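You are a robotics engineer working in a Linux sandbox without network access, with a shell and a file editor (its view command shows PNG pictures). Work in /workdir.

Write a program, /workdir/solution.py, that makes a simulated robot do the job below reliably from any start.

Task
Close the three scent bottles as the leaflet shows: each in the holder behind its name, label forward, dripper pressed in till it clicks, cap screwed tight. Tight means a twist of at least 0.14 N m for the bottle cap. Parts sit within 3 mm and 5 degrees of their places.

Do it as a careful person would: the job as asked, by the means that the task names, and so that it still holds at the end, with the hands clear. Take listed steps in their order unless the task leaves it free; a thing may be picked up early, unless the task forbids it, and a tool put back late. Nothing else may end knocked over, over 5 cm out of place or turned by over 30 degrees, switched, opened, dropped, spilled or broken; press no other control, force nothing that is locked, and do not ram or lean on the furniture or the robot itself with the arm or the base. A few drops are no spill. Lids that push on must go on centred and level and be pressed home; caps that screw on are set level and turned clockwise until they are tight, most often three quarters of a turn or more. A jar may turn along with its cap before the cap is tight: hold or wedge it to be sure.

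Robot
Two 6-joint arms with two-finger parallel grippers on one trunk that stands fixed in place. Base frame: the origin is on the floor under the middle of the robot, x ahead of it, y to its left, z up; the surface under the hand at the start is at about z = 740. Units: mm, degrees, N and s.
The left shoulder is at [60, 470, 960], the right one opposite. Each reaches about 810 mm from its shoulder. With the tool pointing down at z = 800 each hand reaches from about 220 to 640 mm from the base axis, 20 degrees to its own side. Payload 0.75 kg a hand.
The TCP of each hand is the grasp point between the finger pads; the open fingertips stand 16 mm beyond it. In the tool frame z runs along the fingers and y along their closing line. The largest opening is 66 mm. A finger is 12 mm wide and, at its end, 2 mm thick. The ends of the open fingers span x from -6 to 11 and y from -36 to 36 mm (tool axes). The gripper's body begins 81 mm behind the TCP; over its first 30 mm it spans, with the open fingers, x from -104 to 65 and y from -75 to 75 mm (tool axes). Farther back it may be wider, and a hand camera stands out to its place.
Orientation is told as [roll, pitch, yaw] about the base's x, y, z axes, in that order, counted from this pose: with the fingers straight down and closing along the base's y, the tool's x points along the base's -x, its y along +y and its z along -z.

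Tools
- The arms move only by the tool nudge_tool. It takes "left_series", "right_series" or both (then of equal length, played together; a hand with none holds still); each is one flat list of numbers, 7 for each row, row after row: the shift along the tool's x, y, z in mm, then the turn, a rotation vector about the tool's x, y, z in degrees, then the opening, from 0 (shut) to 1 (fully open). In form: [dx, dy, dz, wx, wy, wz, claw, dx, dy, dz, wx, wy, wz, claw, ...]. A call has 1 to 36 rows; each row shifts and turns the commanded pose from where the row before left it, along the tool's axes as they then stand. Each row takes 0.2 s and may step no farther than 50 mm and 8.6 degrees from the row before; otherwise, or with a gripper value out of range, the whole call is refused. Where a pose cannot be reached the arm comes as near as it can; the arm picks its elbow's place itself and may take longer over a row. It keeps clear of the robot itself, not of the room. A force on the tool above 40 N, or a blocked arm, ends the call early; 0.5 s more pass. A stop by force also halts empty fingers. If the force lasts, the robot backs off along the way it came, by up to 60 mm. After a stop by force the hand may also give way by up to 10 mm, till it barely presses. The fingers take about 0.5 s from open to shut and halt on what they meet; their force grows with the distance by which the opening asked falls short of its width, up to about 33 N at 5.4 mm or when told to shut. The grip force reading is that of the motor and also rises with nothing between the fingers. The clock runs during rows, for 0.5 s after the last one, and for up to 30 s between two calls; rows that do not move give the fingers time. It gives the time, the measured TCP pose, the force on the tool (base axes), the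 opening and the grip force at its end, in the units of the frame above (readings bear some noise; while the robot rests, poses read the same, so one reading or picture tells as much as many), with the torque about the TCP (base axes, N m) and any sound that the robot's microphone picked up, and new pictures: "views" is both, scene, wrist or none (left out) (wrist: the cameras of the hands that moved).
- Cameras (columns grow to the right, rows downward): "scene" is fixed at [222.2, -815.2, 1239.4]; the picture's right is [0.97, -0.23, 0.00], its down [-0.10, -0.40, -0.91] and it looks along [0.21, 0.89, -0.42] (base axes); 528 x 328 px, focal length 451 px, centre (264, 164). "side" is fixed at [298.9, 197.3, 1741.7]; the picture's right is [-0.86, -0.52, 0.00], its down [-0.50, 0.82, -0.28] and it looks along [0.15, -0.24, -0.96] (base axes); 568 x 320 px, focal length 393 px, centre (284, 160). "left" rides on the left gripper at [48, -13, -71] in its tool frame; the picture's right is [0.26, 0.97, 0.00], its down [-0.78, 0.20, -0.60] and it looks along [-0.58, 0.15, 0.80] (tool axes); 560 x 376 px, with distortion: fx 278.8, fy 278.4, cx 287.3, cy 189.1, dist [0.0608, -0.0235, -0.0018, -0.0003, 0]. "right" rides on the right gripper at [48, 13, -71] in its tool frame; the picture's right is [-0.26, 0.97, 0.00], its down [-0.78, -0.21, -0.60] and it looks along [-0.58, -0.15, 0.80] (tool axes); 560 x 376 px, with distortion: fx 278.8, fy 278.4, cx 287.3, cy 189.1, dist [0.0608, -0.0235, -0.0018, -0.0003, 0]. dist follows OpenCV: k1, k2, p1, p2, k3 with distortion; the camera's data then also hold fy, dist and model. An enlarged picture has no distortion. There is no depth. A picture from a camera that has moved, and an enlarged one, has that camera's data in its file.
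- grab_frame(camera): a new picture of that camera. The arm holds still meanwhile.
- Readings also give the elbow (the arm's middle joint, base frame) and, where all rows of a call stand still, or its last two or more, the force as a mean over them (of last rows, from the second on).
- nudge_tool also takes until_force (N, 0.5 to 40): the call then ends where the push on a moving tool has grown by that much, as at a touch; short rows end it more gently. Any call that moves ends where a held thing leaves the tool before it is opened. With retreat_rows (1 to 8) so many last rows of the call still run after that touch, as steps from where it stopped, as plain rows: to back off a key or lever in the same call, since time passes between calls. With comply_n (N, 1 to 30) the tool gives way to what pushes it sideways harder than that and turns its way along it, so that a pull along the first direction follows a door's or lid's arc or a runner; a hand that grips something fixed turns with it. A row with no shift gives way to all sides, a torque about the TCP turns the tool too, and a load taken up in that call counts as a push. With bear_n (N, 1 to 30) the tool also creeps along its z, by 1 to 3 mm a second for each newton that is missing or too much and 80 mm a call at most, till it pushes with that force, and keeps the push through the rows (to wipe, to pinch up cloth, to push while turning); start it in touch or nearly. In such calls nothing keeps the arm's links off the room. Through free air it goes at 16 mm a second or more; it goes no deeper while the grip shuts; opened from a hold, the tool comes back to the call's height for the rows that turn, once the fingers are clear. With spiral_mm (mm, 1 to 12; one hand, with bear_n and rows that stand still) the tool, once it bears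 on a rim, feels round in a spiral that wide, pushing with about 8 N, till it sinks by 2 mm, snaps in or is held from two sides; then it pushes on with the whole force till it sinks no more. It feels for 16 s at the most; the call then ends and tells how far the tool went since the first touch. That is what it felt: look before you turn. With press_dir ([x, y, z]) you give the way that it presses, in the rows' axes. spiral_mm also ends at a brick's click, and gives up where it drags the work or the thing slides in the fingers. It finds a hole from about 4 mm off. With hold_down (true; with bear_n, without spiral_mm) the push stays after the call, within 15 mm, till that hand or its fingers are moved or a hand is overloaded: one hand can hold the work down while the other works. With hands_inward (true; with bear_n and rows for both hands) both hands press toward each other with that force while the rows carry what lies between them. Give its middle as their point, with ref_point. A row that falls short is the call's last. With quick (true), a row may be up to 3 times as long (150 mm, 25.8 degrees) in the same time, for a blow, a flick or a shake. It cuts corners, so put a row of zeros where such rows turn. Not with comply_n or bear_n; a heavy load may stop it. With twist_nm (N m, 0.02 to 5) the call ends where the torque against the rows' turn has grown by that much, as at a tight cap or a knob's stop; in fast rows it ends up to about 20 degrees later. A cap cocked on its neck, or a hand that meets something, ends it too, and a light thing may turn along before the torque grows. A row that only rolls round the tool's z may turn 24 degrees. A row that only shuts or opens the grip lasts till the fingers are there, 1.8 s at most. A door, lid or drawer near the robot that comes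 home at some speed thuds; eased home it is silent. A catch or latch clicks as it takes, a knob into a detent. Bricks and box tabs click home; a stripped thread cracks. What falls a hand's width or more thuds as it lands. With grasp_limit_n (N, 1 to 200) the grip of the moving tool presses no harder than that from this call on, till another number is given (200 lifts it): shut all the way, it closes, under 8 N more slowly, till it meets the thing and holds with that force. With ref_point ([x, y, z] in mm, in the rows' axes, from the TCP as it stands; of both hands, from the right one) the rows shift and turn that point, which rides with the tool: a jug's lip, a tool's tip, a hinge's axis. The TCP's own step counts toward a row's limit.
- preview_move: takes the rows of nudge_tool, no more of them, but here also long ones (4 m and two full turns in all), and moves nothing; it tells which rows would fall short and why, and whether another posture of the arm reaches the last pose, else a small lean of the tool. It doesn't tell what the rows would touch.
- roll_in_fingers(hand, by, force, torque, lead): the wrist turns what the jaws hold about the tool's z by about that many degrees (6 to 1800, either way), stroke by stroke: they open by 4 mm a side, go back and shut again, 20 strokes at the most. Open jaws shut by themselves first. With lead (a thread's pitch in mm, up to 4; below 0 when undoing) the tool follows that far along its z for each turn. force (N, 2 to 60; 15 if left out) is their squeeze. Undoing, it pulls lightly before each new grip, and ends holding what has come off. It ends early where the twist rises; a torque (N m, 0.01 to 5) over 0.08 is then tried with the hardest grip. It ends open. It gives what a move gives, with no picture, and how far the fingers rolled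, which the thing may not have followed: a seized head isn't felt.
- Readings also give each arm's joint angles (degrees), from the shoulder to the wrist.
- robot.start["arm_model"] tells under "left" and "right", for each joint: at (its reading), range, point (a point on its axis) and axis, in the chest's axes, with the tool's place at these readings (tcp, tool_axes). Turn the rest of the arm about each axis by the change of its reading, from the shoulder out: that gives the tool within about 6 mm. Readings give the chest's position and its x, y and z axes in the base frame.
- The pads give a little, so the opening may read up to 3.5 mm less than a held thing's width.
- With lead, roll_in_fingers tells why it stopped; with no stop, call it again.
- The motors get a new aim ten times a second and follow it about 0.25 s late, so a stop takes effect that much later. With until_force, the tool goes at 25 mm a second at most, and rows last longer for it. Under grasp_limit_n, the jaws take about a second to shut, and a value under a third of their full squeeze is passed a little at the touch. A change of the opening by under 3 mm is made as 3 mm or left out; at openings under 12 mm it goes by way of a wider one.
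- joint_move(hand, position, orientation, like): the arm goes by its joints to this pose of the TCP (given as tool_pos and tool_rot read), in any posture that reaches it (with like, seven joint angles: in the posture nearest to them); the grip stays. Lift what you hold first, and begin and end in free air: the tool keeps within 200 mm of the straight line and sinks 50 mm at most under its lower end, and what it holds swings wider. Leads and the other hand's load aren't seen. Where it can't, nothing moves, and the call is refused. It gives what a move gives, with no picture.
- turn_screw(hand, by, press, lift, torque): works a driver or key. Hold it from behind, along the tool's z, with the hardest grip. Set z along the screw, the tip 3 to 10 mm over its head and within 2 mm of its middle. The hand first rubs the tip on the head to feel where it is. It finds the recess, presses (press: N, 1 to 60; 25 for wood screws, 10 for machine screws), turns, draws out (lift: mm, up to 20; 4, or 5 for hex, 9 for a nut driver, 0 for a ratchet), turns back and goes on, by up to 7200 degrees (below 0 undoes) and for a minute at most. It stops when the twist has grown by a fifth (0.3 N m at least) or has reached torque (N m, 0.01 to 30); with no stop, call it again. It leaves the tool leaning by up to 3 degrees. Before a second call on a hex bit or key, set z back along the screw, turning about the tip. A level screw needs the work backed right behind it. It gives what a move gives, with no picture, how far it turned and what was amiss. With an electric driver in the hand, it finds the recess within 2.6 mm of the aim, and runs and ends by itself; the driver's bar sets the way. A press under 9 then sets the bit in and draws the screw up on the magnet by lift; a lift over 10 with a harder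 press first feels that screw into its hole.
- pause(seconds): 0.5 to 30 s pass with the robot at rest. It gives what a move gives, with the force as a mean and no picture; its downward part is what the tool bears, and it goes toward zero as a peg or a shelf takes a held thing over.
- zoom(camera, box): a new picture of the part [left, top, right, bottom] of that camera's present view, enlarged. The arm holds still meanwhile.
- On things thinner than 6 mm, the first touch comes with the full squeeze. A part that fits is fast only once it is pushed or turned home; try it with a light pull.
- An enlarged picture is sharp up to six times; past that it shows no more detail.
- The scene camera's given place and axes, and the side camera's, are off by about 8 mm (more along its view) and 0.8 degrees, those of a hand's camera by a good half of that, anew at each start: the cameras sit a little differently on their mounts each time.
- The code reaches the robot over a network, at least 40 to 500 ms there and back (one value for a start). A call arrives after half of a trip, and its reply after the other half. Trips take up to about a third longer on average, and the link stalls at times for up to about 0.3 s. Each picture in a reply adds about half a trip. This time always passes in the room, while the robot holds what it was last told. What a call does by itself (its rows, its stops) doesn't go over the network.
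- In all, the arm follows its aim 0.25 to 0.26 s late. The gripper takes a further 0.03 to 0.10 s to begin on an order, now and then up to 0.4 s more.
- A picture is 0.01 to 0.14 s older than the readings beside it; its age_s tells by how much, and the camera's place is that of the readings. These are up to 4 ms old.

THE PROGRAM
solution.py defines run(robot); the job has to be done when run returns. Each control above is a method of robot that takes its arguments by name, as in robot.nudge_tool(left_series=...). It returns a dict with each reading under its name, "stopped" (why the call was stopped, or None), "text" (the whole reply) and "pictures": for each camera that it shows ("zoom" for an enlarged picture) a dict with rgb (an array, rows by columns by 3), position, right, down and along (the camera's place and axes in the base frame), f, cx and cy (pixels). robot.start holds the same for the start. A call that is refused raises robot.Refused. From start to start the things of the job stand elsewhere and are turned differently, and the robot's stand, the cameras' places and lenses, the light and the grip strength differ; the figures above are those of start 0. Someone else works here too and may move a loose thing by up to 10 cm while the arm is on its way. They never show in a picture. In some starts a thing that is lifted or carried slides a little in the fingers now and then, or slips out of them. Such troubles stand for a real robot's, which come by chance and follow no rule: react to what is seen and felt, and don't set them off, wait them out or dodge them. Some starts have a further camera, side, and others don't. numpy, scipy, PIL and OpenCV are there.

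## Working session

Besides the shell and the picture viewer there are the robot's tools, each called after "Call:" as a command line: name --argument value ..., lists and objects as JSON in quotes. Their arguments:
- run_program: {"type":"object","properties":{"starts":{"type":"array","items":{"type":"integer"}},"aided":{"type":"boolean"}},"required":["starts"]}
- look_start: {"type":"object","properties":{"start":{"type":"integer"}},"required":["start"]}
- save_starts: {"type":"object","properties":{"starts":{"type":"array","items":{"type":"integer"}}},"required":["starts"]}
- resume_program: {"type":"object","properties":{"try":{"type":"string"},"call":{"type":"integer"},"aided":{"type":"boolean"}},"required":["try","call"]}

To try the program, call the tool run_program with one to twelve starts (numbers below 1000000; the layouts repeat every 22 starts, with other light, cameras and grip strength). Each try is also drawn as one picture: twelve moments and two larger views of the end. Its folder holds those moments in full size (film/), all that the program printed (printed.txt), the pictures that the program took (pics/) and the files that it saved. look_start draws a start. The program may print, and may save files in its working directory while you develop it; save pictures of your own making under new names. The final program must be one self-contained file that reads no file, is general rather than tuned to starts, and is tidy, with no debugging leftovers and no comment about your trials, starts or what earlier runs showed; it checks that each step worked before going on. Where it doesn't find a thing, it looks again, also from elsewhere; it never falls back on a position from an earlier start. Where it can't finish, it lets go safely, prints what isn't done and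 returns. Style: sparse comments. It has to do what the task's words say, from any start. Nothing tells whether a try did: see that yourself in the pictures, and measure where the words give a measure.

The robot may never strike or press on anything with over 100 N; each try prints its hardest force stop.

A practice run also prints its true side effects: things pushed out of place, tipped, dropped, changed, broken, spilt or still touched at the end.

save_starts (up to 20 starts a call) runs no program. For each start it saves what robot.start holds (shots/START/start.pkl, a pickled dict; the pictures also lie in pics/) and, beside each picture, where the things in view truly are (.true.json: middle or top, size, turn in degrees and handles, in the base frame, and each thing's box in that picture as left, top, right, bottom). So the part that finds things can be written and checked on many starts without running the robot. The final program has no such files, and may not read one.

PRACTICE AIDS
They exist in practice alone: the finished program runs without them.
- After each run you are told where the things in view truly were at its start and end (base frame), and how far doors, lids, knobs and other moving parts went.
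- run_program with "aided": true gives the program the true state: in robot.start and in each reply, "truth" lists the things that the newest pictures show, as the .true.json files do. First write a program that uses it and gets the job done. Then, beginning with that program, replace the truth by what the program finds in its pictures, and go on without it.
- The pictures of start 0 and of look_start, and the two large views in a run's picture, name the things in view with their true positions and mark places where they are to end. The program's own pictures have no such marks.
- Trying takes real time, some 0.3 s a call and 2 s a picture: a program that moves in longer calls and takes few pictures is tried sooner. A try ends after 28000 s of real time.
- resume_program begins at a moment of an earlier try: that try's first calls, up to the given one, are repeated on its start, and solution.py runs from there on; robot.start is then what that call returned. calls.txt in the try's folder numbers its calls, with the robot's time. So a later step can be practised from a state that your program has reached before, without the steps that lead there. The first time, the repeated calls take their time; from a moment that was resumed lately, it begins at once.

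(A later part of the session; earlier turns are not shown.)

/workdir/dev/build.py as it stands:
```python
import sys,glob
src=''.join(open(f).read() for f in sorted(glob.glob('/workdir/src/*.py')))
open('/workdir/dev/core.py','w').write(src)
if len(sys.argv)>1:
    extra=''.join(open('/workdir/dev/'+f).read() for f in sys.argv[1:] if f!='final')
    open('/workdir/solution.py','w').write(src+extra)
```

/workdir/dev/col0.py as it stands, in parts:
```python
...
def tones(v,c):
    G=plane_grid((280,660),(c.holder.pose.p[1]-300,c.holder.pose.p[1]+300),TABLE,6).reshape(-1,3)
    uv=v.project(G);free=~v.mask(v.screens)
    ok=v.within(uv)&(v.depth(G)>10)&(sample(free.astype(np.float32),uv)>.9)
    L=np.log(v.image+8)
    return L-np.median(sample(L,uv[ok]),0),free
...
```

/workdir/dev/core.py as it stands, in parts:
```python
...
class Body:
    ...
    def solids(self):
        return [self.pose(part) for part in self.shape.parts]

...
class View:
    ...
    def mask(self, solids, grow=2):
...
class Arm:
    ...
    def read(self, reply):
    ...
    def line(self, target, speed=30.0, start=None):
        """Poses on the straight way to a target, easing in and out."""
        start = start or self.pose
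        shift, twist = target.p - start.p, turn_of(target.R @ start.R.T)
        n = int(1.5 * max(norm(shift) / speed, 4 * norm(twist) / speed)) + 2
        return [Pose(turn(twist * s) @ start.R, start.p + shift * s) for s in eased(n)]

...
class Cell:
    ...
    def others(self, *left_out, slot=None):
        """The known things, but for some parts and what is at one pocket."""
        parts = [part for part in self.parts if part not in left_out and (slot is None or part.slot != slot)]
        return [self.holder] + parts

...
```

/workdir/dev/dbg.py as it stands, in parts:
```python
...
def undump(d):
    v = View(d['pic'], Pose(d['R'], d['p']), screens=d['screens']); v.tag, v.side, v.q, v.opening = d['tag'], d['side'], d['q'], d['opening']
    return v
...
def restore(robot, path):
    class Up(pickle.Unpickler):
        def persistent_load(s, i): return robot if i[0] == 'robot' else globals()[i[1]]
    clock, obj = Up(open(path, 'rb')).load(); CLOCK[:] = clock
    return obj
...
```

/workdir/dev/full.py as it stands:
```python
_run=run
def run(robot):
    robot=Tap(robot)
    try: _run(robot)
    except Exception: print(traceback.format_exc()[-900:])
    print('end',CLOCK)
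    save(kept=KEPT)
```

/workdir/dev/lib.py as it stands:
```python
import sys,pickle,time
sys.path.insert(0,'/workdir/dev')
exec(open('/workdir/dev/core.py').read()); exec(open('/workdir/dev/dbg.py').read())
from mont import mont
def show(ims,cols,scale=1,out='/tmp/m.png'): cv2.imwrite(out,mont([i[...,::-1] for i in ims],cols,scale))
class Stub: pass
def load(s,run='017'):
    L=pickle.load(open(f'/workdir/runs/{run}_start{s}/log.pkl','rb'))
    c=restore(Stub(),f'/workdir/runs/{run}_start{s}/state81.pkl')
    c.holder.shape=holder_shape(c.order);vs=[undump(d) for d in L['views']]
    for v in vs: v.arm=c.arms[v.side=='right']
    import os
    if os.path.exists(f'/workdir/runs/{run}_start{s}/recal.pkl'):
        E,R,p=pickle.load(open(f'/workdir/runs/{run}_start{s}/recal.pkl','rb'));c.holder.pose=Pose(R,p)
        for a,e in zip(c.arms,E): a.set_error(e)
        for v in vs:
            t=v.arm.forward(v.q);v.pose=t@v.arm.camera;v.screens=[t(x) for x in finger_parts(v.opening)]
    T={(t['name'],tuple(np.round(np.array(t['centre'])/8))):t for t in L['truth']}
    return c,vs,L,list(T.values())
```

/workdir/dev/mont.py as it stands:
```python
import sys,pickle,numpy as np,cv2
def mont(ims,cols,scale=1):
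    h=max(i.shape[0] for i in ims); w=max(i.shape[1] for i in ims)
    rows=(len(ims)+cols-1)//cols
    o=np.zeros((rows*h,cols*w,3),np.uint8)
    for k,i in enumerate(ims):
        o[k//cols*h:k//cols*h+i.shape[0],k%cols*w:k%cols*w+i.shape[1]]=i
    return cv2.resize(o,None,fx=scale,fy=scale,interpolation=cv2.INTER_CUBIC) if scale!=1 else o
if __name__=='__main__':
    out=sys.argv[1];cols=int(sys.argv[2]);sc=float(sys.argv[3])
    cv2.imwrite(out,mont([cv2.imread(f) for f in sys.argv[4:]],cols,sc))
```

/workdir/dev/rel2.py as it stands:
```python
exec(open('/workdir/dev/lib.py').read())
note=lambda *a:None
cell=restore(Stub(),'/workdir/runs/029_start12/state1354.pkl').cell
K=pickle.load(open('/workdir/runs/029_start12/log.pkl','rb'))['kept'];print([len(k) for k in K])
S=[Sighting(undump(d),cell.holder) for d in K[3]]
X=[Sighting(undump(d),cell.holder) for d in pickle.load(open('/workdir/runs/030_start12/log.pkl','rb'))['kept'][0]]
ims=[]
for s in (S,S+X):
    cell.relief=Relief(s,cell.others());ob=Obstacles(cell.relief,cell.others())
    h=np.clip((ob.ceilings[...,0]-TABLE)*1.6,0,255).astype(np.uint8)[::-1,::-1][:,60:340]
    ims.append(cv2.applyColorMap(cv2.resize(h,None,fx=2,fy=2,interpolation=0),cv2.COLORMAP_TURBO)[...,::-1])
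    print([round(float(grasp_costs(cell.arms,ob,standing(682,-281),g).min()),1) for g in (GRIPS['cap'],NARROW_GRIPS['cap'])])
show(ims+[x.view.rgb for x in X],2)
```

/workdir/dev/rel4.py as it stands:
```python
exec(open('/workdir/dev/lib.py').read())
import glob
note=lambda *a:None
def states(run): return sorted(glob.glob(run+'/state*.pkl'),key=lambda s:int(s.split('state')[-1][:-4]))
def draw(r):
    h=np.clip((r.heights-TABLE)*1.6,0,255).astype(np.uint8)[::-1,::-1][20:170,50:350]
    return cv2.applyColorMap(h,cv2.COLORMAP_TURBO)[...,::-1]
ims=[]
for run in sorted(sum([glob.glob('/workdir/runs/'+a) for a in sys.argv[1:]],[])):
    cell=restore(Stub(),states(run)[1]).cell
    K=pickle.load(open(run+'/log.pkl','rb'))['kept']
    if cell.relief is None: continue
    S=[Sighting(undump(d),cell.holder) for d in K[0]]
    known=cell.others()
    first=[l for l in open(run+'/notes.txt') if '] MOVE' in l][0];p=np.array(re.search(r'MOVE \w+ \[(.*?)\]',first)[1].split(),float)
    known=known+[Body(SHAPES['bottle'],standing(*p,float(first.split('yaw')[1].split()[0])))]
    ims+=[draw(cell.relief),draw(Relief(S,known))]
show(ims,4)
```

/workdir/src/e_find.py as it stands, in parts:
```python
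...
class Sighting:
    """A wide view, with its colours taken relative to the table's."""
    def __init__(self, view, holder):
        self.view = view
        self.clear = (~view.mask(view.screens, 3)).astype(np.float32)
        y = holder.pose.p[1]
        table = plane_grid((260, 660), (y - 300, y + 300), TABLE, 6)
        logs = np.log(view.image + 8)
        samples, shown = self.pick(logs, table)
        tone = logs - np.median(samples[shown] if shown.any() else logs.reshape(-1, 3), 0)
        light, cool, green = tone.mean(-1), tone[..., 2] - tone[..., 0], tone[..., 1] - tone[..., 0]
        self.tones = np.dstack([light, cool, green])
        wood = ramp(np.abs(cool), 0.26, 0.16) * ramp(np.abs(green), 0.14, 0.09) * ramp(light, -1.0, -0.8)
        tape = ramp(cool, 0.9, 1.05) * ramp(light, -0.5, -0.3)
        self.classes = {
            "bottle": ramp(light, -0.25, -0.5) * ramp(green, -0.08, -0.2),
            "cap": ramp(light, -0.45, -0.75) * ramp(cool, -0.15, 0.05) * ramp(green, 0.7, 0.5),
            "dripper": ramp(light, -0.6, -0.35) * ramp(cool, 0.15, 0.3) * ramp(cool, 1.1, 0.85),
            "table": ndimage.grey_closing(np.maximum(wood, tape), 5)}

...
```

View /tmp/m.png

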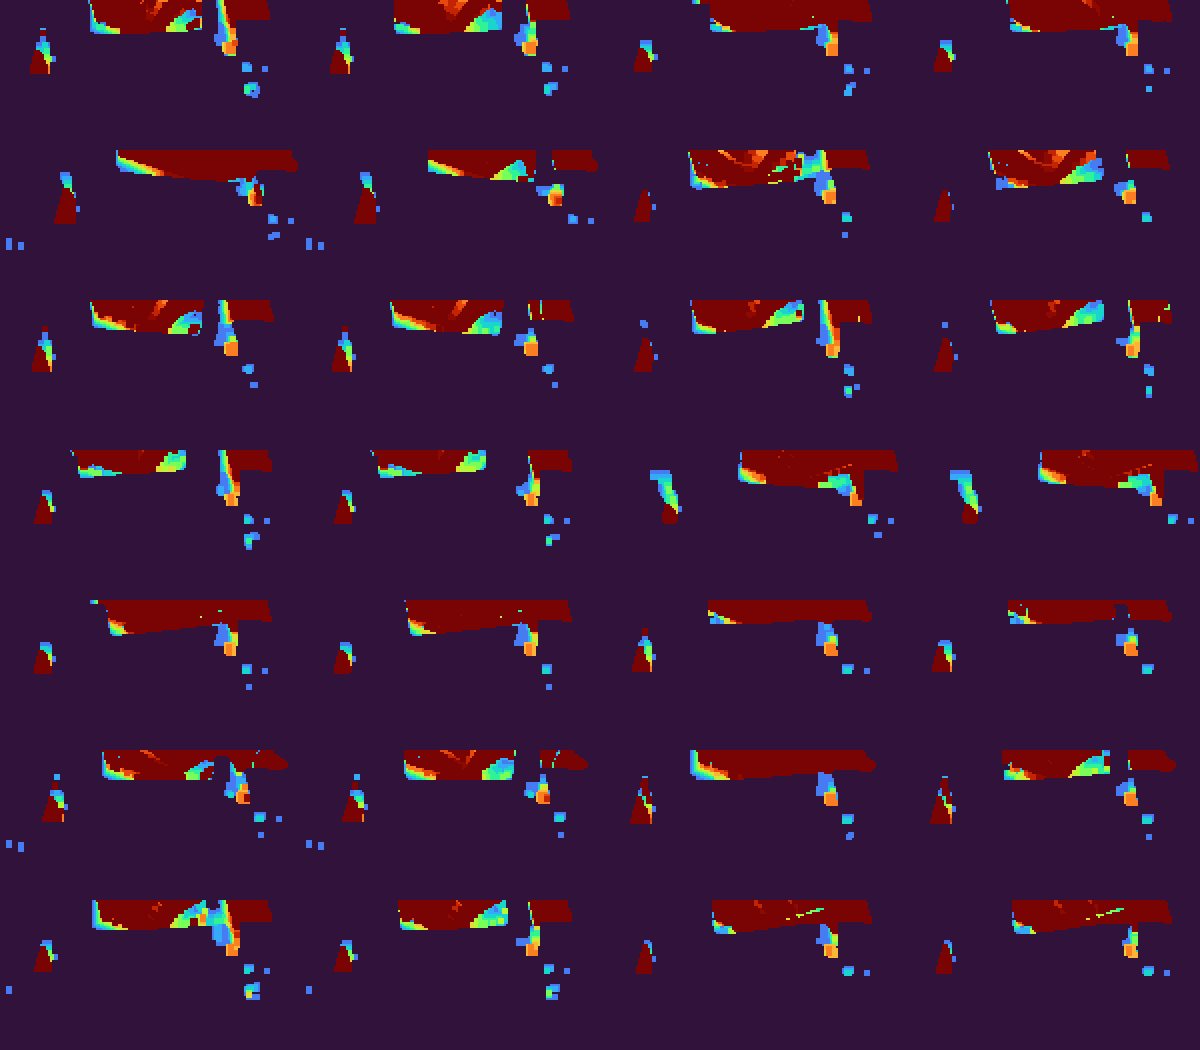

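```bash
cd /workdir && cat > dev/rel5.py <<'E'
exec(open('/workdir/dev/lib.py').read())
import glob
def states(run): return sorted(glob.glob(run+'/state*.pkl'),key=lambda s:int(s.split('state')[-1][:-4]))
ims=[]
for run in sorted(sum([glob.glob('/workdir/runs/'+a) for a in sys.argv[1:]],[])):
    cell=restore(Stub(),states(run)[1]).cell
    K=pickle.load(open(run+'/log.pkl','rb'))['kept']
    S=[Sighting(undump(d),cell.holder) for d in K[0]]
    t=np.vstack([s.tones[(s.tones[...,1]>0.8)&(s.clear>0)&~s.view.mask([x for b in cell.others() for x in b.solids()],6)] for s in S])
    h,_,_=np.histogram2d(t[:,2],t[:,1],bins=(150,150),range=((0,1.5),(0.5,2)))
    im=cv2.applyColorMap(np.clip(np.log1p(h)*45,0,255).astype(np.uint8)[::-1],cv2.COLORMAP_TURBO)[...,::-1].copy()
    im[:,::25]//=2;im[::25]//=2
    cv2.line(im,(0,150-int(100*(0.5*.62+.05))),(150,150-int(100*(2*.62+.05))),(255,255,255))
    ims.append(cv2.resize(im,None,fx=1.6,fy=1.6))
show(ims,5)
E
python3 dev/rel5.py '027_*' '029_*'
```

```text
(no output)
```

View /tmp/m.png

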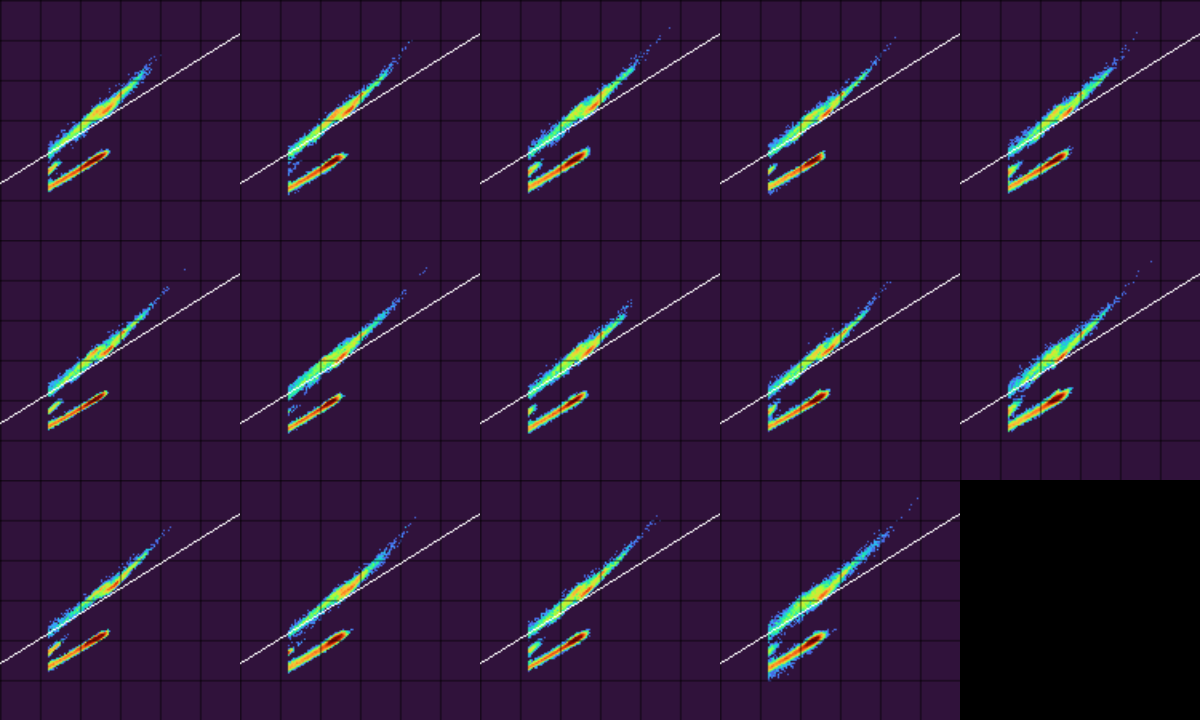

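```bash
cd /workdir && sed -i 's/tape = ramp(cool, 0.9, 1.05) \* ramp(light, -0.5, -0.3)/tape = ramp(cool, 0.85, 1.0) * ramp(green - 0.57 * cool, 0.03, -0.03) * ramp(light, -0.5, -0.3)/' src/e_find.py && python3 dev/build.py && python3 dev/rel2.py && python3 dev/rel4.py '027_*' '029_*'
```

```text
[8, 14, 14, 14, 14, 14, 14, 14, 14, 14]
[inf, inf]
[10.8, 7.6]
```

View /tmp/m.png

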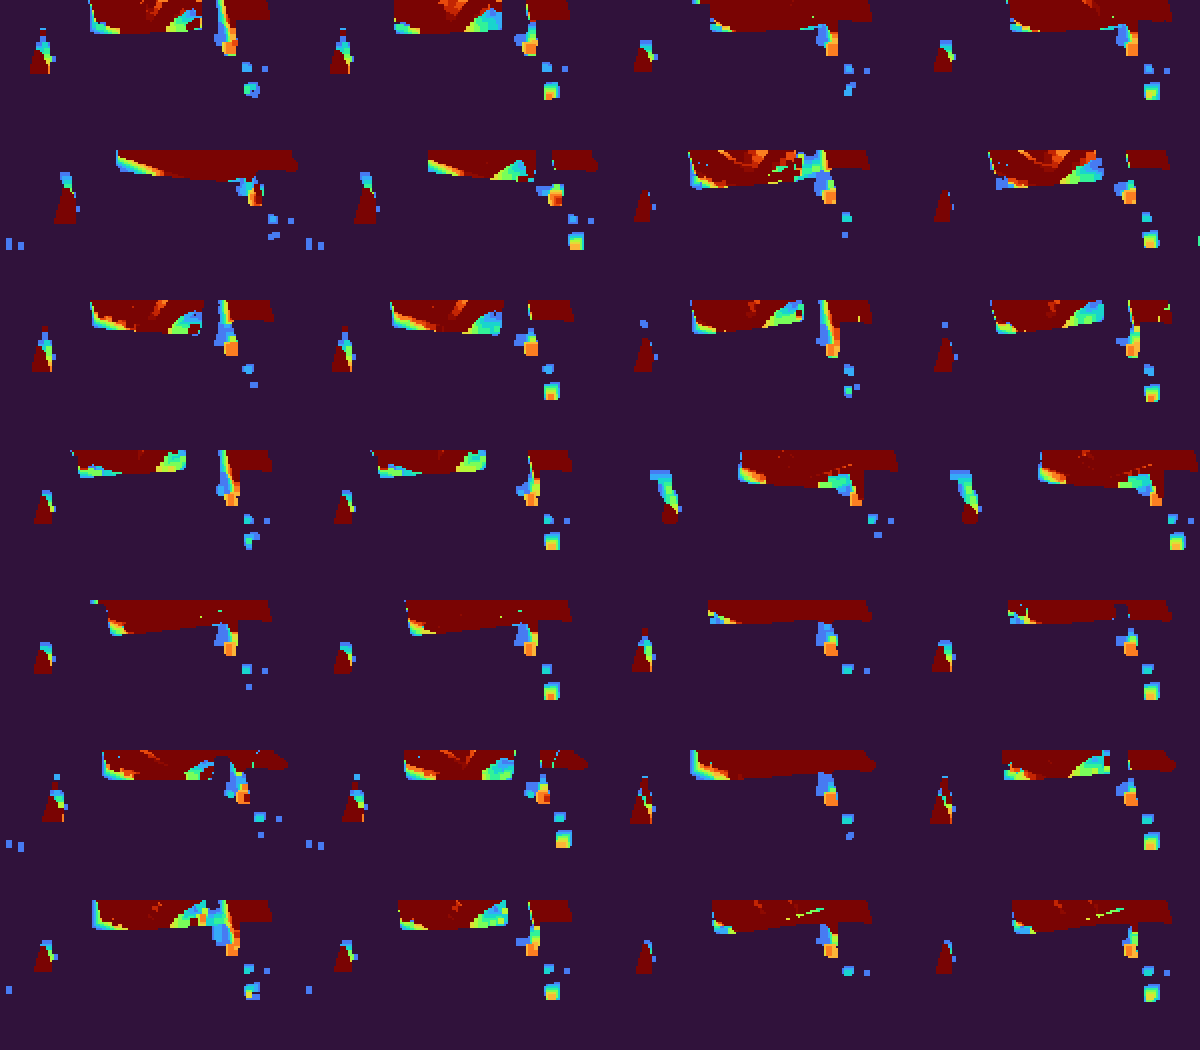

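```bash
cd /workdir && python3 dev/final.py -l; python3 dev/build.py dbg.py full.py; mkdir -p bak/v030 && cp -r src bak/v030/
```

```text
unused name STEP 1128
unused name BASE_FRONT 1129
unused name BASE_TOP 1129
unused name MARGINS 1363
unused name COSTS 1363
undefined set()
1985 lines; 1 over 120
1493 121                 heading, goal = part.pose.yaw + HEADINGS[g], standing(*place, HEADINGS[end[a, t].argmin()] - HEADINGS[g])
```

Call:
run_program --starts '[34,35,36,37,38,39,40,41,42,43]' --aided true

```text
start 34: the program ran to its end; ended at 2099 s after 1247 calls; force stops 0; side effects: none; picture: runs/031_start34/film.png
truly, at the start (base frame, mm): spearmint scent bottle middle [421.0, 64.0, 788.0], turned -174.0 degrees; eucalyptus scent bottle middle [597.0, 208.0, 788.0], turned 153.0 degrees; rosemary scent bottle middle [406.0, 182.0, 788.0], turned 78.0 degrees; dripper middle [455.0, -75.0, 752.0], turned 80.0 degrees; bottle cap middle [599.0, -139.0, 755.0], turned 68.0 degrees; dripper middle [341.0, -97.0, 752.0], turned 160.0 degrees; bottle cap middle [535.0, -197.0, 755.0], turned -107.0 degrees; dripper middle [423.0, -222.0, 752.0], turned -28.0 degrees; bottle cap middle [645.0, -210.0, 755.0], turned 100.0 degrees; foot cup middle [448.0, -410.0, 752.0], turned -86.0 degrees; square tube middle [618.0, -330.0, 790.0], turned -87.0 degrees; pattern screen middle [543.0, -395.0, 750.0], turned -96.0 degrees
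truly, at the end (base frame, mm): spearmint scent bottle middle [538.0, 42.0, 796.0], turned -91.0 degrees; eucalyptus scent bottle middle [538.0, -30.0, 796.0], turned -90.0 degrees; rosemary scent bottle middle [538.0, -101.0, 796.0], turned -90.0 degrees; dripper middle [538.0, -30.0, 844.0], turned 144.0 degrees; bottle cap middle [538.0, 42.0, 845.0], turned 120.0 degrees; dripper middle [538.0, 42.0, 844.0], turned -155.0 degrees; bottle cap middle [538.0, -101.0, 844.0], turned 154.0 degrees; dripper middle [538.0, -101.0, 844.0], turned -111.0 degrees; bottle cap middle [538.0, -30.0, 844.0], turned 157.0 degrees; foot cup middle [448.0, -410.0, 752.0], turned -86.0 degrees; notched rail middle [423.0, 355.0, 750.0], turned -90.0 degrees; light slat middle [448.0, 478.0, 749.0], turned 0.0 degrees; light slat middle [448.0, 526.0, 749.0], turned 0.0 degrees; notched rail middle [475.0, 355.0, 750.0], turned -90.0 degrees; dark slat middle [448.0, 574.0, 749.0], turned 0.0 degrees; pattern screen middle [543.0, -395.0, 750.0], turned -96.0 degrees
All three bottles are in the holder and closed.
end [2098.3, 1247]

start 35: the program ran to its end; ended at 1595 s after 1210 calls; force stops 0; side effects: none; picture: runs/031_start35/film.png
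truly, at the start (base frame, mm): spearmint scent bottle middle [522.0, 78.0, 788.0], turned -87.0 degrees; eucalyptus scent bottle middle [589.0, 100.0, 788.0], turned 42.0 degrees; rosemary scent bottle middle [395.0, 8.0, 788.0], turned -92.0 degrees; dripper middle [418.0, -102.0, 752.0], turned -151.0 degrees; bottle cap middle [381.0, -222.0, 755.0], turned -78.0 degrees; dripper middle [446.0, -181.0, 752.0], turned -146.0 degrees; bottle cap middle [523.0, -325.0, 755.0], turned 97.0 degrees; dripper middle [345.0, -275.0, 752.0], turned 116.0 degrees; bottle cap middle [622.0, -287.0, 755.0], turned 76.0 degrees; foot cup middle [448.0, -510.0, 752.0], turned -86.0 degrees; notched rail middle [423.0, 255.0, 750.0], turned -90.0 degrees; square tube middle [618.0, -430.0, 790.0], turned -87.0 degrees; pattern screen middle [543.0, -495.0, 750.0], turned -96.0 degrees; notched rail middle [475.0, 255.0, 750.0], turned -90.0 degrees; light slat middle [448.0, 378.0, 749.0], turned 0.0 degrees; guide lid middle [448.0, -740.0, 748.0], turned -95.0 degrees
truly, at the end (base frame, mm): spearmint scent bottle middle [538.0, -58.0, 796.0], turned -91.0 degrees; eucalyptus scent bottle middle [538.0, -130.0, 796.0], turned -89.0 degrees; rosemary scent bottle middle [538.0, -202.0, 796.0], turned -92.0 degrees; dripper middle [538.0, -58.0, 844.0], turned -97.0 degrees; bottle cap middle [538.0, -202.0, 844.0], turned -9.0 degrees; dripper middle [538.0, -130.0, 844.0], turned -116.0 degrees; bottle cap middle [538.0, -130.0, 844.0], turned 92.0 degrees; dripper middle [538.0, -202.0, 844.0], turned 14.0 degrees; bottle cap middle [538.0, -58.0, 845.0], turned 180.0 degrees; light slat middle [448.0, 426.0, 749.0], turned 0.0 degrees; light slat middle [448.0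, 378.0, 749.0], turned 0.0 degrees; dark slat middle [448.0, 474.0, 749.0], turned 0.0 degrees; foot cup middle [448.0, -510.0, 752.0], turned -86.0 degrees; notched rail middle [423.0, 255.0, 750.0], turned -90.0 degrees; notched rail middle [475.0, 255.0, 750.0], turned -90.0 degrees; pattern screen middle [543.0, -495.0, 750.0], turned -96.0 degrees
Looking again: a cap is not where it was
All three bottles are in the holder and closed.
end [1595.2, 1210]

start 36: the program ran to its end; ended at 1541 s after 1163 calls; force stops 0; side effects: none; picture: runs/031_start36/film.png
truly, at the start (base frame, mm): spearmint scent bottle middle [510.0, 149.0, 788.0], turned 166.0 degrees; eucalyptus scent bottle middle [581.0, 189.0, 788.0], turned -124.0 degrees; rosemary scent bottle middle [424.0, 82.0, 788.0], turned -97.0 degrees; dripper middle [429.0, -25.0, 752.0], turned 62.0 degrees; bottle cap middle [402.0, -235.0, 755.0], turned 86.0 degrees; dripper middle [384.0, -108.0, 752.0], turned -141.0 degrees; bottle cap middle [529.0, -247.0, 755.0], turned -113.0 degrees; dripper middle [342.0, -70.0, 752.0], turned 89.0 degrees; bottle cap middle [610.0, -157.0, 755.0], turned 78.0 degrees; foot cup middle [448.0, -410.0, 752.0], turned -86.0 degrees; square tube middle [618.0, -330.0, 790.0], turned -87.0 degrees; pattern screen middle [543.0, -395.0, 750.0], turned -96.0 degrees; notched rail middle [423.0, 355.0, 750.0], turned -90.0 degrees
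truly, at the end (base frame, mm): spearmint scent bottle middle [538.0, 42.0, 796.0], turned -90.0 degrees; eucalyptus scent bottle middle [538.0, -30.0, 796.0], turned -92.0 degrees; rosemary scent bottle middle [538.0, -102.0, 796.0], turned -91.0 degrees; dripper middle [538.0, 42.0, 844.0], turned 41.0 degrees; bottle cap middle [538.0, -102.0, 845.0], turned 38.0 degrees; dripper middle [538.0, -30.0, 844.0], turned 151.0 degrees; bottle cap middle [538.0, -30.0, 844.0], turned -45.0 degrees; dripper middle [538.0, -102.0, 844.0], turned 122.0 degrees; bottle cap middle [538.0, 42.0, 844.0], turned 58.0 degrees; notched rail middle [423.0, 355.0, 750.0], turned -90.0 degrees; foot cup middle [448.0, -410.0, 752.0], turned -86.0 degrees; light slat middle [448.0, 478.0, 749.0], turned 0.0 degrees; notched rail middle [475.0, 355.0, 750.0], turned -90.0 degrees; light slat middle [448.0, 526.0, 749.0], turned 0.0 degrees; dark slat middle [448.0, 574.0, 749.0], turned 0.0 degrees; pattern screen middle [543.0, -395.0, 750.0], turned -96.0 degrees
All three bottles are in the holder and closed.
end [1541.3, 1163]

start 37: the program ran to its end; ended at 1493 s after 1205 calls; force stops 0; side effects: none; picture: runs/031_start37/film.png
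truly, at the start (base frame, mm): spearmint scent bottle middle [433.0, 101.0, 788.0], turned 170.0 degrees; eucalyptus scent bottle middle [611.0, 298.0, 788.0], turned -83.0 degrees; rosemary scent bottle middle [347.0, 151.0, 788.0], turned -22.0 degrees; dripper middle [408.0, 46.0, 752.0], turned 115.0 degrees; bottle cap middle [380.0, -6.0, 755.0], turned 84.0 degrees; dripper middle [347.0, 48.0, 752.0], turned 116.0 degrees; bottle cap middle [477.0, -99.0, 755.0], turned 101.0 degrees; dripper middle [522.0, -151.0, 752.0], turned 61.0 degrees; bottle cap middle [584.0, -100.0, 755.0], turned 25.0 degrees; guide lid middle [448.0, -540.0, 748.0], turned -95.0 degrees; notched rail middle [423.0, 455.0, 750.0], turned -90.0 degrees
truly, at the end (base frame, mm): spearmint scent bottle middle [538.0, 142.0, 796.0], turned -90.0 degrees; eucalyptus scent bottle middle [538.0, 70.0, 796.0], turned -91.0 degrees; rosemary scent bottle middle [538.0, -2.0, 796.0], turned -92.0 degrees; dripper middle [538.0, 142.0, 844.0], turned -150.0 degrees; bottle cap middle [538.0, 142.0, 844.0], turned 82.0 degrees; dripper middle [538.0, 70.0, 844.0], turned 81.0 degrees; bottle cap middle [538.0, 70.0, 844.0], turned 118.0 degrees; dripper middle [538.0, -2.0, 844.0], turned 135.0 degrees; bottle cap middle [538.0, -2.0, 844.0], turned 46.0 degrees; notched rail middle [423.0, 455.0, 750.0], turned -90.0 degrees; foot cup middle [448.0, -310.0, 752.0], turned -86.0 degrees; guide lid middle [448.0, -540.0, 748.0], turned -95.0 degrees; light slat middle [448.0, 578.0, 749.0], turned 0.0 degrees; light slat middle [448.0, 626.0, 749.0], turned 0.0 degrees; pattern screen middle [543.0, -295.0, 750.0], turned -96.0 degrees; dark slat middle [448.0, 674.0, 749.0], turned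 0.0 degrees
All three bottles are in the holder and closed.
end [1492.8, 1205]

start 38: the program ran to its end; ended at 1582 s after 1220 calls; force stops 0; side effects: none; picture: runs/031_start38/film.png
truly, at the start (base frame, mm): spearmint scent bottle middle [564.0, 141.0, 788.0], turned -85.0 degrees; eucalyptus scent bottle middle [647.0, 159.0, 788.0], turned -87.0 degrees; rosemary scent bottle middle [427.0, 132.0, 788.0], turned -152.0 degrees; dripper middle [384.0, -12.0, 752.0], turned 106.0 degrees; bottle cap middle [438.0, -239.0, 755.0], turned 68.0 degrees; dripper middle [436.0, -105.0, 752.0], turned 67.0 degrees; bottle cap middle [519.0, -246.0, 755.0], turned 96.0 degrees; dripper middle [368.0, -175.0, 752.0], turned 114.0 degrees; bottle cap middle [608.0, -125.0, 755.0], turned 67.0 degrees; foot cup middle [448.0, -410.0, 752.0], turned -86.0 degrees; square tube middle [618.0, -330.0, 790.0], turned -87.0 degrees; notched rail middle [423.0, 355.0, 750.0], turned -90.0 degrees; pattern screen middle [543.0, -395.0, 750.0], turned -96.0 degrees; notched rail middle [475.0, 355.0, 750.0], turned -90.0 degrees
truly, at the end (base frame, mm): spearmint scent bottle middle [538.0, 42.0, 796.0], turned -91.0 degrees; eucalyptus scent bottle middle [538.0, -30.0, 796.0], turned -90.0 degrees; rosemary scent bottle middle [538.0, -102.0, 796.0], turned -89.0 degrees; dripper middle [538.0, 42.0, 844.0], turned 169.0 degrees; bottle cap middle [538.0, 42.0, 844.0], turned 172.0 degrees; dripper middle [538.0, -30.0, 844.0], turned 137.0 degrees; bottle cap middle [538.0, -30.0, 844.0], turned -180.0 degrees; dripper middle [538.0, -102.0, 844.0], turned 155.0 degrees; bottle cap middle [538.0, -102.0, 844.0], turned 82.0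 degrees; foot cup middle [448.0, -410.0, 752.0], turned -86.0 degrees; notched rail middle [423.0, 355.0, 750.0], turned -90.0 degrees; light slat middle [448.0, 478.0, 749.0], turned 0.0 degrees; light slat middle [448.0, 526.0, 749.0], turned 0.0 degrees; notched rail middle [475.0, 355.0, 750.0], turned -90.0 degrees; dark slat middle [448.0, 574.0, 749.0], turned 0.0 degrees; pattern screen middle [543.0, -395.0, 750.0], turned -96.0 degrees
All three bottles are in the holder and closed.
end [1582.3, 1220]

start 39: the program ran to its end; ended at 1806 s after 1151 calls; force stops 0; side effects: none; picture: runs/031_start39/film.png
truly, at the start (base frame, mm): spearmint scent bottle middle [410.0, 50.0, 788.0], turned -128.0 degrees; eucalyptus scent bottle middle [591.0, 123.0, 788.0], turned -157.0 degrees; rosemary scent bottle middle [338.0, 111.0, 788.0], turned -48.0 degrees; dripper middle [392.0, -42.0, 752.0], turned 64.0 degrees; bottle cap middle [436.0, -249.0, 755.0], turned 129.0 degrees; dripper middle [387.0, -132.0, 752.0], turned -160.0 degrees; bottle cap middle [535.0, -223.0, 755.0], turned 76.0 degrees; dripper middle [404.0, -86.0, 752.0], turned 65.0 degrees; bottle cap middle [635.0, -209.0, 755.0], turned 108.0 degrees; foot cup middle [448.0, -410.0, 752.0], turned -86.0 degrees; square tube middle [618.0, -330.0, 790.0], turned -87.0 degrees; pattern screen middle [543.0, -395.0, 750.0], turned -96.0 degrees; notched rail middle [423.0, 355.0, 750.0], turned -90.0 degrees; notched rail middle [475.0, 355.0, 750.0], turned -90.0 degrees
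truly, at the end (base frame, mm): spearmint scent bottle middle [538.0, 42.0, 796.0], turned -90.0 degrees; eucalyptus scent bottle middle [538.0, -30.0, 796.0], turned -90.0 degrees; rosemary scent bottle middle [538.0, -102.0, 796.0], turned -91.0 degrees; dripper middle [538.0, 42.0, 844.0], turned 122.0 degrees; bottle cap middle [538.0, -30.0, 845.0], turned -128.0 degrees; dripper middle [538.0, -30.0, 844.0], turned 162.0 degrees; bottle cap middle [538.0, -102.0, 844.0], turned 20.0 degrees; dripper middle [538.0, -102.0, 844.0], turned -11.0 degrees; bottle cap middle [538.0, 42.0, 844.0], turned 169.0 degrees; notched rail middle [423.0, 355.0, 750.0], turned -90.0 degrees; light slat middle [448.0, 478.0, 749.0], turned 0.0 degrees; foot cup middle [448.0, -410.0, 752.0], turned -86.0 degrees; light slat middle [448.0, 526.0, 749.0], turned 0.0 degrees; notched rail middle [475.0, 355.0, 750.0], turned -90.0 degrees; dark slat middle [448.0, 574.0, 749.0], turned 0.0 degrees; pattern screen middle [543.0, -395.0, 750.0], turned -96.0 degrees
Looking again: a cap is not where it was
All three bottles are in the holder and closed.
end [1805.8, 1151]

start 40: the program ran to its end; ended at 1549 s after 1227 calls; force stops 0; side effects: none; picture: runs/031_start40/film.png
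truly, at the start (base frame, mm): spearmint scent bottle middle [534.0, 164.0, 788.0], turned 63.0 degrees; eucalyptus scent bottle middle [612.0, 89.0, 788.0], turned -79.0 degrees; rosemary scent bottle middle [387.0, 45.0, 788.0], turned -95.0 degrees; dripper middle [416.0, -61.0, 752.0], turned 104.0 degrees; bottle cap middle [378.0, -130.0, 755.0], turned 119.0 degrees; dripper middle [547.0, -194.0, 752.0], turned 109.0 degrees; bottle cap middle [654.0, -109.0, 755.0], turned 23.0 degrees; dripper middle [440.0, -138.0, 752.0], turned -145.0 degrees; bottle cap middle [565.0, -250.0, 755.0], turned 122.0 degrees; notched rail middle [423.0, 355.0, 750.0], turned -90.0 degrees; foot cup middle [448.0, -410.0, 752.0], turned -86.0 degrees; notched rail middle [475.0, 355.0, 750.0], turned -90.0 degrees; square tube middle [618.0, -330.0, 790.0], turned -87.0 degrees; pattern screen middle [543.0, -395.0, 750.0], turned -96.0 degrees
truly, at the end (base frame, mm): spearmint scent bottle middle [538.0, 42.0, 796.0], turned -91.0 degrees; eucalyptus scent bottle middle [538.0, -30.0, 796.0], turned -91.0 degrees; rosemary scent bottle middle [538.0, -102.0, 796.0], turned -92.0 degrees; dripper middle [538.0, 42.0, 844.0], turned 122.0 degrees; bottle cap middle [538.0, 42.0, 845.0], turned 156.0 degrees; dripper middle [538.0, -102.0, 844.0], turned 53.0 degrees; bottle cap middle [538.0, -30.0, 844.0], turned -29.0 degrees; dripper middle [538.0, -30.0, 844.0], turned -75.0 degrees; bottle cap middle [538.0, -102.0, 844.0], turned -159.0 degrees; foot cup middle [448.0, -410.0, 752.0], turned -86.0 degrees; notched rail middle [423.0, 355.0, 750.0], turned -90.0 degrees; light slat middle [448.0, 478.0, 749.0], turned 0.0 degrees; notched rail middle [475.0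, 355.0, 750.0], turned -90.0 degrees; light slat middle [448.0, 526.0, 749.0], turned 0.0 degrees; dark slat middle [448.0, 574.0, 749.0], turned 0.0 degrees; pattern screen middle [543.0, -395.0, 750.0], turned -96.0 degrees
All three bottles are in the holder and closed.
end [1548.7, 1227]

start 41: the program ran to its end; ended at 1846 s after 1287 calls; force stops 0; side effects: none; picture: runs/031_start41/film.png
truly, at the start (base frame, mm): spearmint scent bottle middle [531.0, 174.0, 788.0], turned 126.0 degrees; eucalyptus scent bottle middle [633.0, 116.0, 788.0], turned -66.0 degrees; rosemary scent bottle middle [383.0, 88.0, 788.0], turned 140.0 degrees; dripper middle [397.0, -32.0, 752.0], turned 60.0 degrees; bottle cap middle [371.0, -198.0, 755.0], turned 55.0 degrees; dripper middle [491.0, -175.0, 752.0], turned 58.0 degrees; bottle cap middle [622.0, -91.0, 755.0], turned 121.0 degrees; dripper middle [431.0, -244.0, 752.0], turned 68.0 degrees; bottle cap middle [559.0, -219.0, 755.0], turned -112.0 degrees; notched rail middle [423.0, 355.0, 750.0], turned -90.0 degrees; notched rail middle [475.0, 355.0, 750.0], turned -90.0 degrees; foot cup middle [448.0, -410.0, 752.0], turned -86.0 degrees
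truly, at the end (base frame, mm): spearmint scent bottle middle [538.0, 42.0, 796.0], turned -90.0 degrees; eucalyptus scent bottle middle [538.0, -29.0, 796.0], turned -91.0 degrees; rosemary scent bottle middle [538.0, -102.0, 796.0], turned -92.0 degrees; dripper middle [538.0, 42.0, 844.0], turned 119.0 degrees; bottle cap middle [538.0, 42.0, 844.0], turned 3.0 degrees; dripper middle [538.0, -102.0, 844.0], turned 1.0 degrees; bottle cap middle [538.0, -29.0, 844.0], turned 140.0 degrees; dripper middle [538.0, -29.0, 844.0], turned 158.0 degrees; bottle cap middle [538.0, -102.0, 845.0], turned -89.0 degrees; foot cup middle [448.0, -410.0, 752.0], turned -86.0 degrees; notched rail middle [423.0, 355.0, 750.0], turned -90.0 degrees; light slat middle [448.0, 478.0, 749.0], turned 0.0 degrees; notched rail middle [475.0, 355.0, 750.0], turned -90.0 degrees; light slat middle [448.0, 526.0, 749.0], turned 0.0 degrees; dark slat middle [448.0, 574.0, 749.0], turned 0.0 degrees; pattern screen middle [543.0, -395.0, 750.0], turned -96.0 degrees
All three bottles are in the holder and closed.
end [1845.7, 1287]

start 42: the program ran to its end; ended at 2092 s after 1424 calls; force stops 0; side effects: none; picture: runs/031_start42/film.png
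truly, at the start (base frame, mm): spearmint scent bottle middle [412.0, 20.0, 788.0], turned -109.0 degrees; eucalyptus scent bottle middle [524.0, 109.0, 788.0], turned 174.0 degrees; rosemary scent bottle middle [420.0, 121.0, 788.0], turned -56.0 degrees; dripper middle [393.0, -81.0, 752.0], turned 70.0 degrees; bottle cap middle [365.0, -258.0, 755.0], turned 69.0 degrees; dripper middle [415.0, -124.0, 752.0], turned -119.0 degrees; bottle cap middle [547.0, -287.0, 755.0], turned 6.0 degrees; dripper middle [341.0, -141.0, 752.0], turned -136.0 degrees; bottle cap middle [627.0, -182.0, 755.0], turned 119.0 degrees; foot cup middle [448.0, -460.0, 752.0], turned -86.0 degrees; notched rail middle [423.0, 305.0, 750.0], turned -90.0 degrees; square tube middle [618.0, -380.0, 790.0], turned -87.0 degrees; notched rail middle [475.0, 305.0, 750.0], turned -90.0 degrees; pattern screen middle [543.0, -445.0, 750.0], turned -96.0 degrees
truly, at the end (base frame, mm): spearmint scent bottle middle [538.0, -8.0, 796.0], turned -91.0 degrees; eucalyptus scent bottle middle [538.0, -80.0, 796.0], turned -90.0 degrees; rosemary scent bottle middle [538.0, -152.0, 796.0], turned -91.0 degrees; dripper middle [538.0, -8.0, 844.0], turned 150.0 degrees; bottle cap middle [538.0, -152.0, 844.0], turned 144.0 degrees; dripper middle [538.0, -152.0, 844.0], turned 139.0 degrees; bottle cap middle [538.0, -80.0, 844.0], turned 110.0 degrees; dripper middle [538.0, -80.0, 844.0], turned -81.0 degrees; bottle cap middle [538.0, -8.0, 844.0], turned 135.0 degrees; foot cup middle [448.0, -460.0, 752.0], turned -86.0 degrees; light slat middle [448.0, 428.0, 749.0], turned 0.0 degrees; light slat middle [448.0, 476.0, 749.0], turned 0.0 degrees; notched rail middle [423.0,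 305.0, 750.0], turned -90.0 degrees; dark slat middle [448.0, 524.0, 749.0], turned 0.0 degrees; notched rail middle [475.0, 305.0, 750.0], turned -90.0 degrees; pattern screen middle [543.0, -445.0, 750.0], turned -96.0 degrees
Looking again: the left arm was stopped: stopped in row 7 (left hand): the held thing left the tool; the commanded pose is now the measured one
All three bottles are in the holder and closed.
end [2091.4, 1424]

start 43: the program ran to its end; ended at 1756 s after 1288 calls; force stops 0; side effects: none; picture: runs/031_start43/film.png
truly, at the start (base frame, mm): spearmint scent bottle middle [430.0, 84.0, 788.0], turned -119.0 degrees; eucalyptus scent bottle middle [547.0, 226.0, 788.0], turned 5.0 degrees; rosemary scent bottle middle [483.0, 182.0, 788.0], turned -111.0 degrees; dripper middle [433.0, 12.0, 752.0], turned 86.0 degrees; bottle cap middle [505.0, -170.0, 755.0], turned 74.0 degrees; dripper middle [417.0, -40.0, 752.0], turned -146.0 degrees; bottle cap middle [564.0, -186.0, 755.0], turned 83.0 degrees; dripper middle [424.0, -131.0, 752.0], turned 14.0 degrees; bottle cap middle [613.0, -91.0, 755.0], turned 118.0 degrees; notched rail middle [423.0, 405.0, 750.0], turned -90.0 degrees; notched rail middle [475.0, 405.0, 750.0], turned -90.0 degrees; foot cup middle [448.0, -360.0, 752.0], turned -86.0 degrees; square tube middle [618.0, -280.0, 790.0], turned -87.0 degrees; pattern screen middle [543.0, -345.0, 750.0], turned -96.0 degrees; light slat middle [448.0, 528.0, 749.0], turned 0.0 degrees
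truly, at the end (base frame, mm): spearmint scent bottle middle [538.0, 92.0, 796.0], turned -90.0 degrees; eucalyptus scent bottle middle [538.0, 20.0, 796.0], turned -90.0 degrees; rosemary scent bottle middle [538.0, -52.0, 796.0], turned -90.0 degrees; dripper middle [538.0, 92.0, 844.0], turned 146.0 degrees; bottle cap middle [538.0, -52.0, 844.0], turned 141.0 degrees; dripper middle [538.0, 20.0, 844.0], turned 167.0 degrees; bottle cap middle [538.0, 20.0, 844.0], turned 158.0 degrees; dripper middle [538.0, -52.0, 844.0], turned -29.0 degrees; bottle cap middle [538.0, 92.0, 844.0], turned 29.0 degrees; notched rail middle [423.0, 405.0, 750.0], turned -90.0 degrees; foot cup middle [448.0, -360.0, 752.0], turned -86.0 degrees; notched rail middle [475.0, 405.0, 750.0], turned -90.0 degrees; light slat middle [448.0, 528.0, 749.0], turned 0.0 degrees; light slat middle [448.0, 576.0, 749.0], turned 0.0 degrees; guide lid middle [448.0, -590.0, 748.0], turned -95.0 degrees; pattern screen middle [543.0, -345.0, 750.0], turned -96.0 degrees
Looking again: a dripper is not where it was
All three bottles are in the holder and closed.
end [1755.5, 1288]
```

```bash
cd /workdir; cat dev/stat.py; python3 dev/stat.py 031 | cut -c1-220; for r in runs/031_start*; do echo $(basename $r) $(grep -E "MOVE (cap|dripper).*None" $r/notes.txt | sed -E 's/.*#([0-9]+)\] MOVE (\w+) \[ *([0-9.]+) +(-?[0-9.]+).*\] ([0-9.]+) (left|right).*/#\1 \2 \3 \4 c=\5;/'); done
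```

```text
import sys,glob,re,numpy as np
for run in sorted(glob.glob(f'/workdir/runs/{sys.argv[1]}_start*')):
    L=open(run+'/notes.txt').read().split('\n');ev=[];prev=''
    tight=[];press=[]
    for i,l in enumerate(L):
        m=re.match(r'\[(\d+)s #(\d+)\] +(\S+)(.*)',l)
        if not m: continue
        n,k,r=m[2],m[3],m[4]
        if k=='grip':
            s=np.array(re.search(r'slid \[(.*?)\]',r)[1].split(),float);mt=float(re.search(r'slid \[.*?\] (\S+)',r)[1])
            if prev=='grip' and np.linalg.norm(s)>2 or mt<0.68: ev.append(f'#{n} slid {r.split()[0]} {s.round(1)} m{mt}')
            prev='grip'
        if k=='look': prev='look'
        if k=='inserted':
            g=float(r.split()[1])
            if g>3.4: ev.append(f'#{n} {r.strip()}')
        if k=='TEXT' and 'heard: snap' not in r: ev.append(f'#{n} '+r[12:90])
        if k in('TROUBLE','astride','unsettled','joint_move'): ev.append(f'#{n} {k}{r[:50]}')
        if k=='press' and r.endswith('True'): press.append(r.split()[0])
        if k=='stroke' and float(r.split()[1])>0.17: tight.append(f'{float(r.split()[0]):.1f}:{r.split()[1]}')
    print(run[-7:],'moves',sum(' MOVE ' in l for l in L),'press',*press,'tight',*tight);print('    ','; '.join(ev))
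start34 moves 12 press 12 9 6 tight 81.8:0.2 81.7:0.59 81.5:0.4 81.6:0.28 81.5:0.38 82.0:0.26 81.8:0.27 81.8:0.28
     #127 slid cap [ 0.4 -0.2  0. ] m0.53
start35 moves 11 press 15 6 9 tight 81.6:0.23 81.1:0.53 81.2:0.51 81.5:0.23 81.1:0.29 81.0:0.41 81.6:0.21 81.2:0.27 81.2:0.28
     #333 slid dripper [0.3 0.  0. ] m0.61; #401 astride -0.4 12.0; #724 TROUBLE Trouble('a cap is not where it was')
start36 moves 9 press 21 6 15 tight 82.1:0.19 81.5:0.27 81.7:0.28 81.9:0.21 81.7:0.47 81.4:0.28 82.0:0.28 81.8:0.4
     #375 astride 0.23 12.1; #523 astride 0.72 11.9
start37 moves 10 press 12 6 12 tight 82.2:0.18 82.0:0.29 81.7:0.44 81.4:0.26 81.5:0.38 81.6:0.51 82.0:0.48 81.7:0.46
     
start38 moves 10 press 15 12 6 tight 81.9:0.39 81.7:0.37 81.6:0.43 81.5:0.32 81.7:0.36 81.6:0.52
     #446 astride 0.26 12.0
start39 moves 10 press 9 15 6 tight 82.0:0.22 81.6:0.32 81.8:0.46 81.7:0.26 81.8:0.27 81.6:0.3 82.0:0.34 82.0:0.34
     #669 TROUBLE Trouble('a cap is not where it was')
start40 moves 10 press 15 12 9 tight 81.9:0.26 81.8:0.29 81.9:0.26 81.7:0.42 82.2:0.27 82.1:0.28 81.8:0.26 81.7:0.43 81.6:0.37
     #434 astride 0.68 12.2; #458 slid dripper [-0.1 -0.4 -0.5] m0.56
start41 moves 12 press 15 6 6 tight 81.8:0.28 81.8:0.3 81.8:0.19 81.4:0.47 81.2:0.29 81.7:0.47 81.6:0.48
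     #422 bottle 19.82 False
start42 moves 11 press 15 18 15 tight 81.7:0.4 81.5:0.32 81.7:0.28 81.7:0.44 81.7:0.23 81.3:0.34 81.0:0.26 81.1:0.27
     #232 ['stopped in row 7 (left hand): the held thing left the tool; the commanded po; #232 TROUBLE Trouble('the left arm was stopped: stopped in row; #390 bottle 18.05 False; #416 bottle 18.16 False; #443 bottle 17.4
start43 moves 11 press 12 12 6 tight 82.2:0.26 81.5:0.48 81.6:0.29 82.0:0.38 81.9:0.35 82.3:0.27 82.0:0.26 81.9:0.44
     #289 TROUBLE Trouble('a dripper is not where it was'); #455 astride 0.33 12.2
031_start34 #109 cap 599.9 -145.55 c=2.43;
031_start35
031_start36
031_start37 #899 cap 484.37 -96.49 c=3.83;
031_start38 #109 cap 612.85 -135.61 c=1.84;
031_start39
031_start40
031_start41 #109 cap 619.75 -92.02 c=2.81;
031_start42
031_start43 #1044 cap 612.9 -93.07 c=6.87;
```

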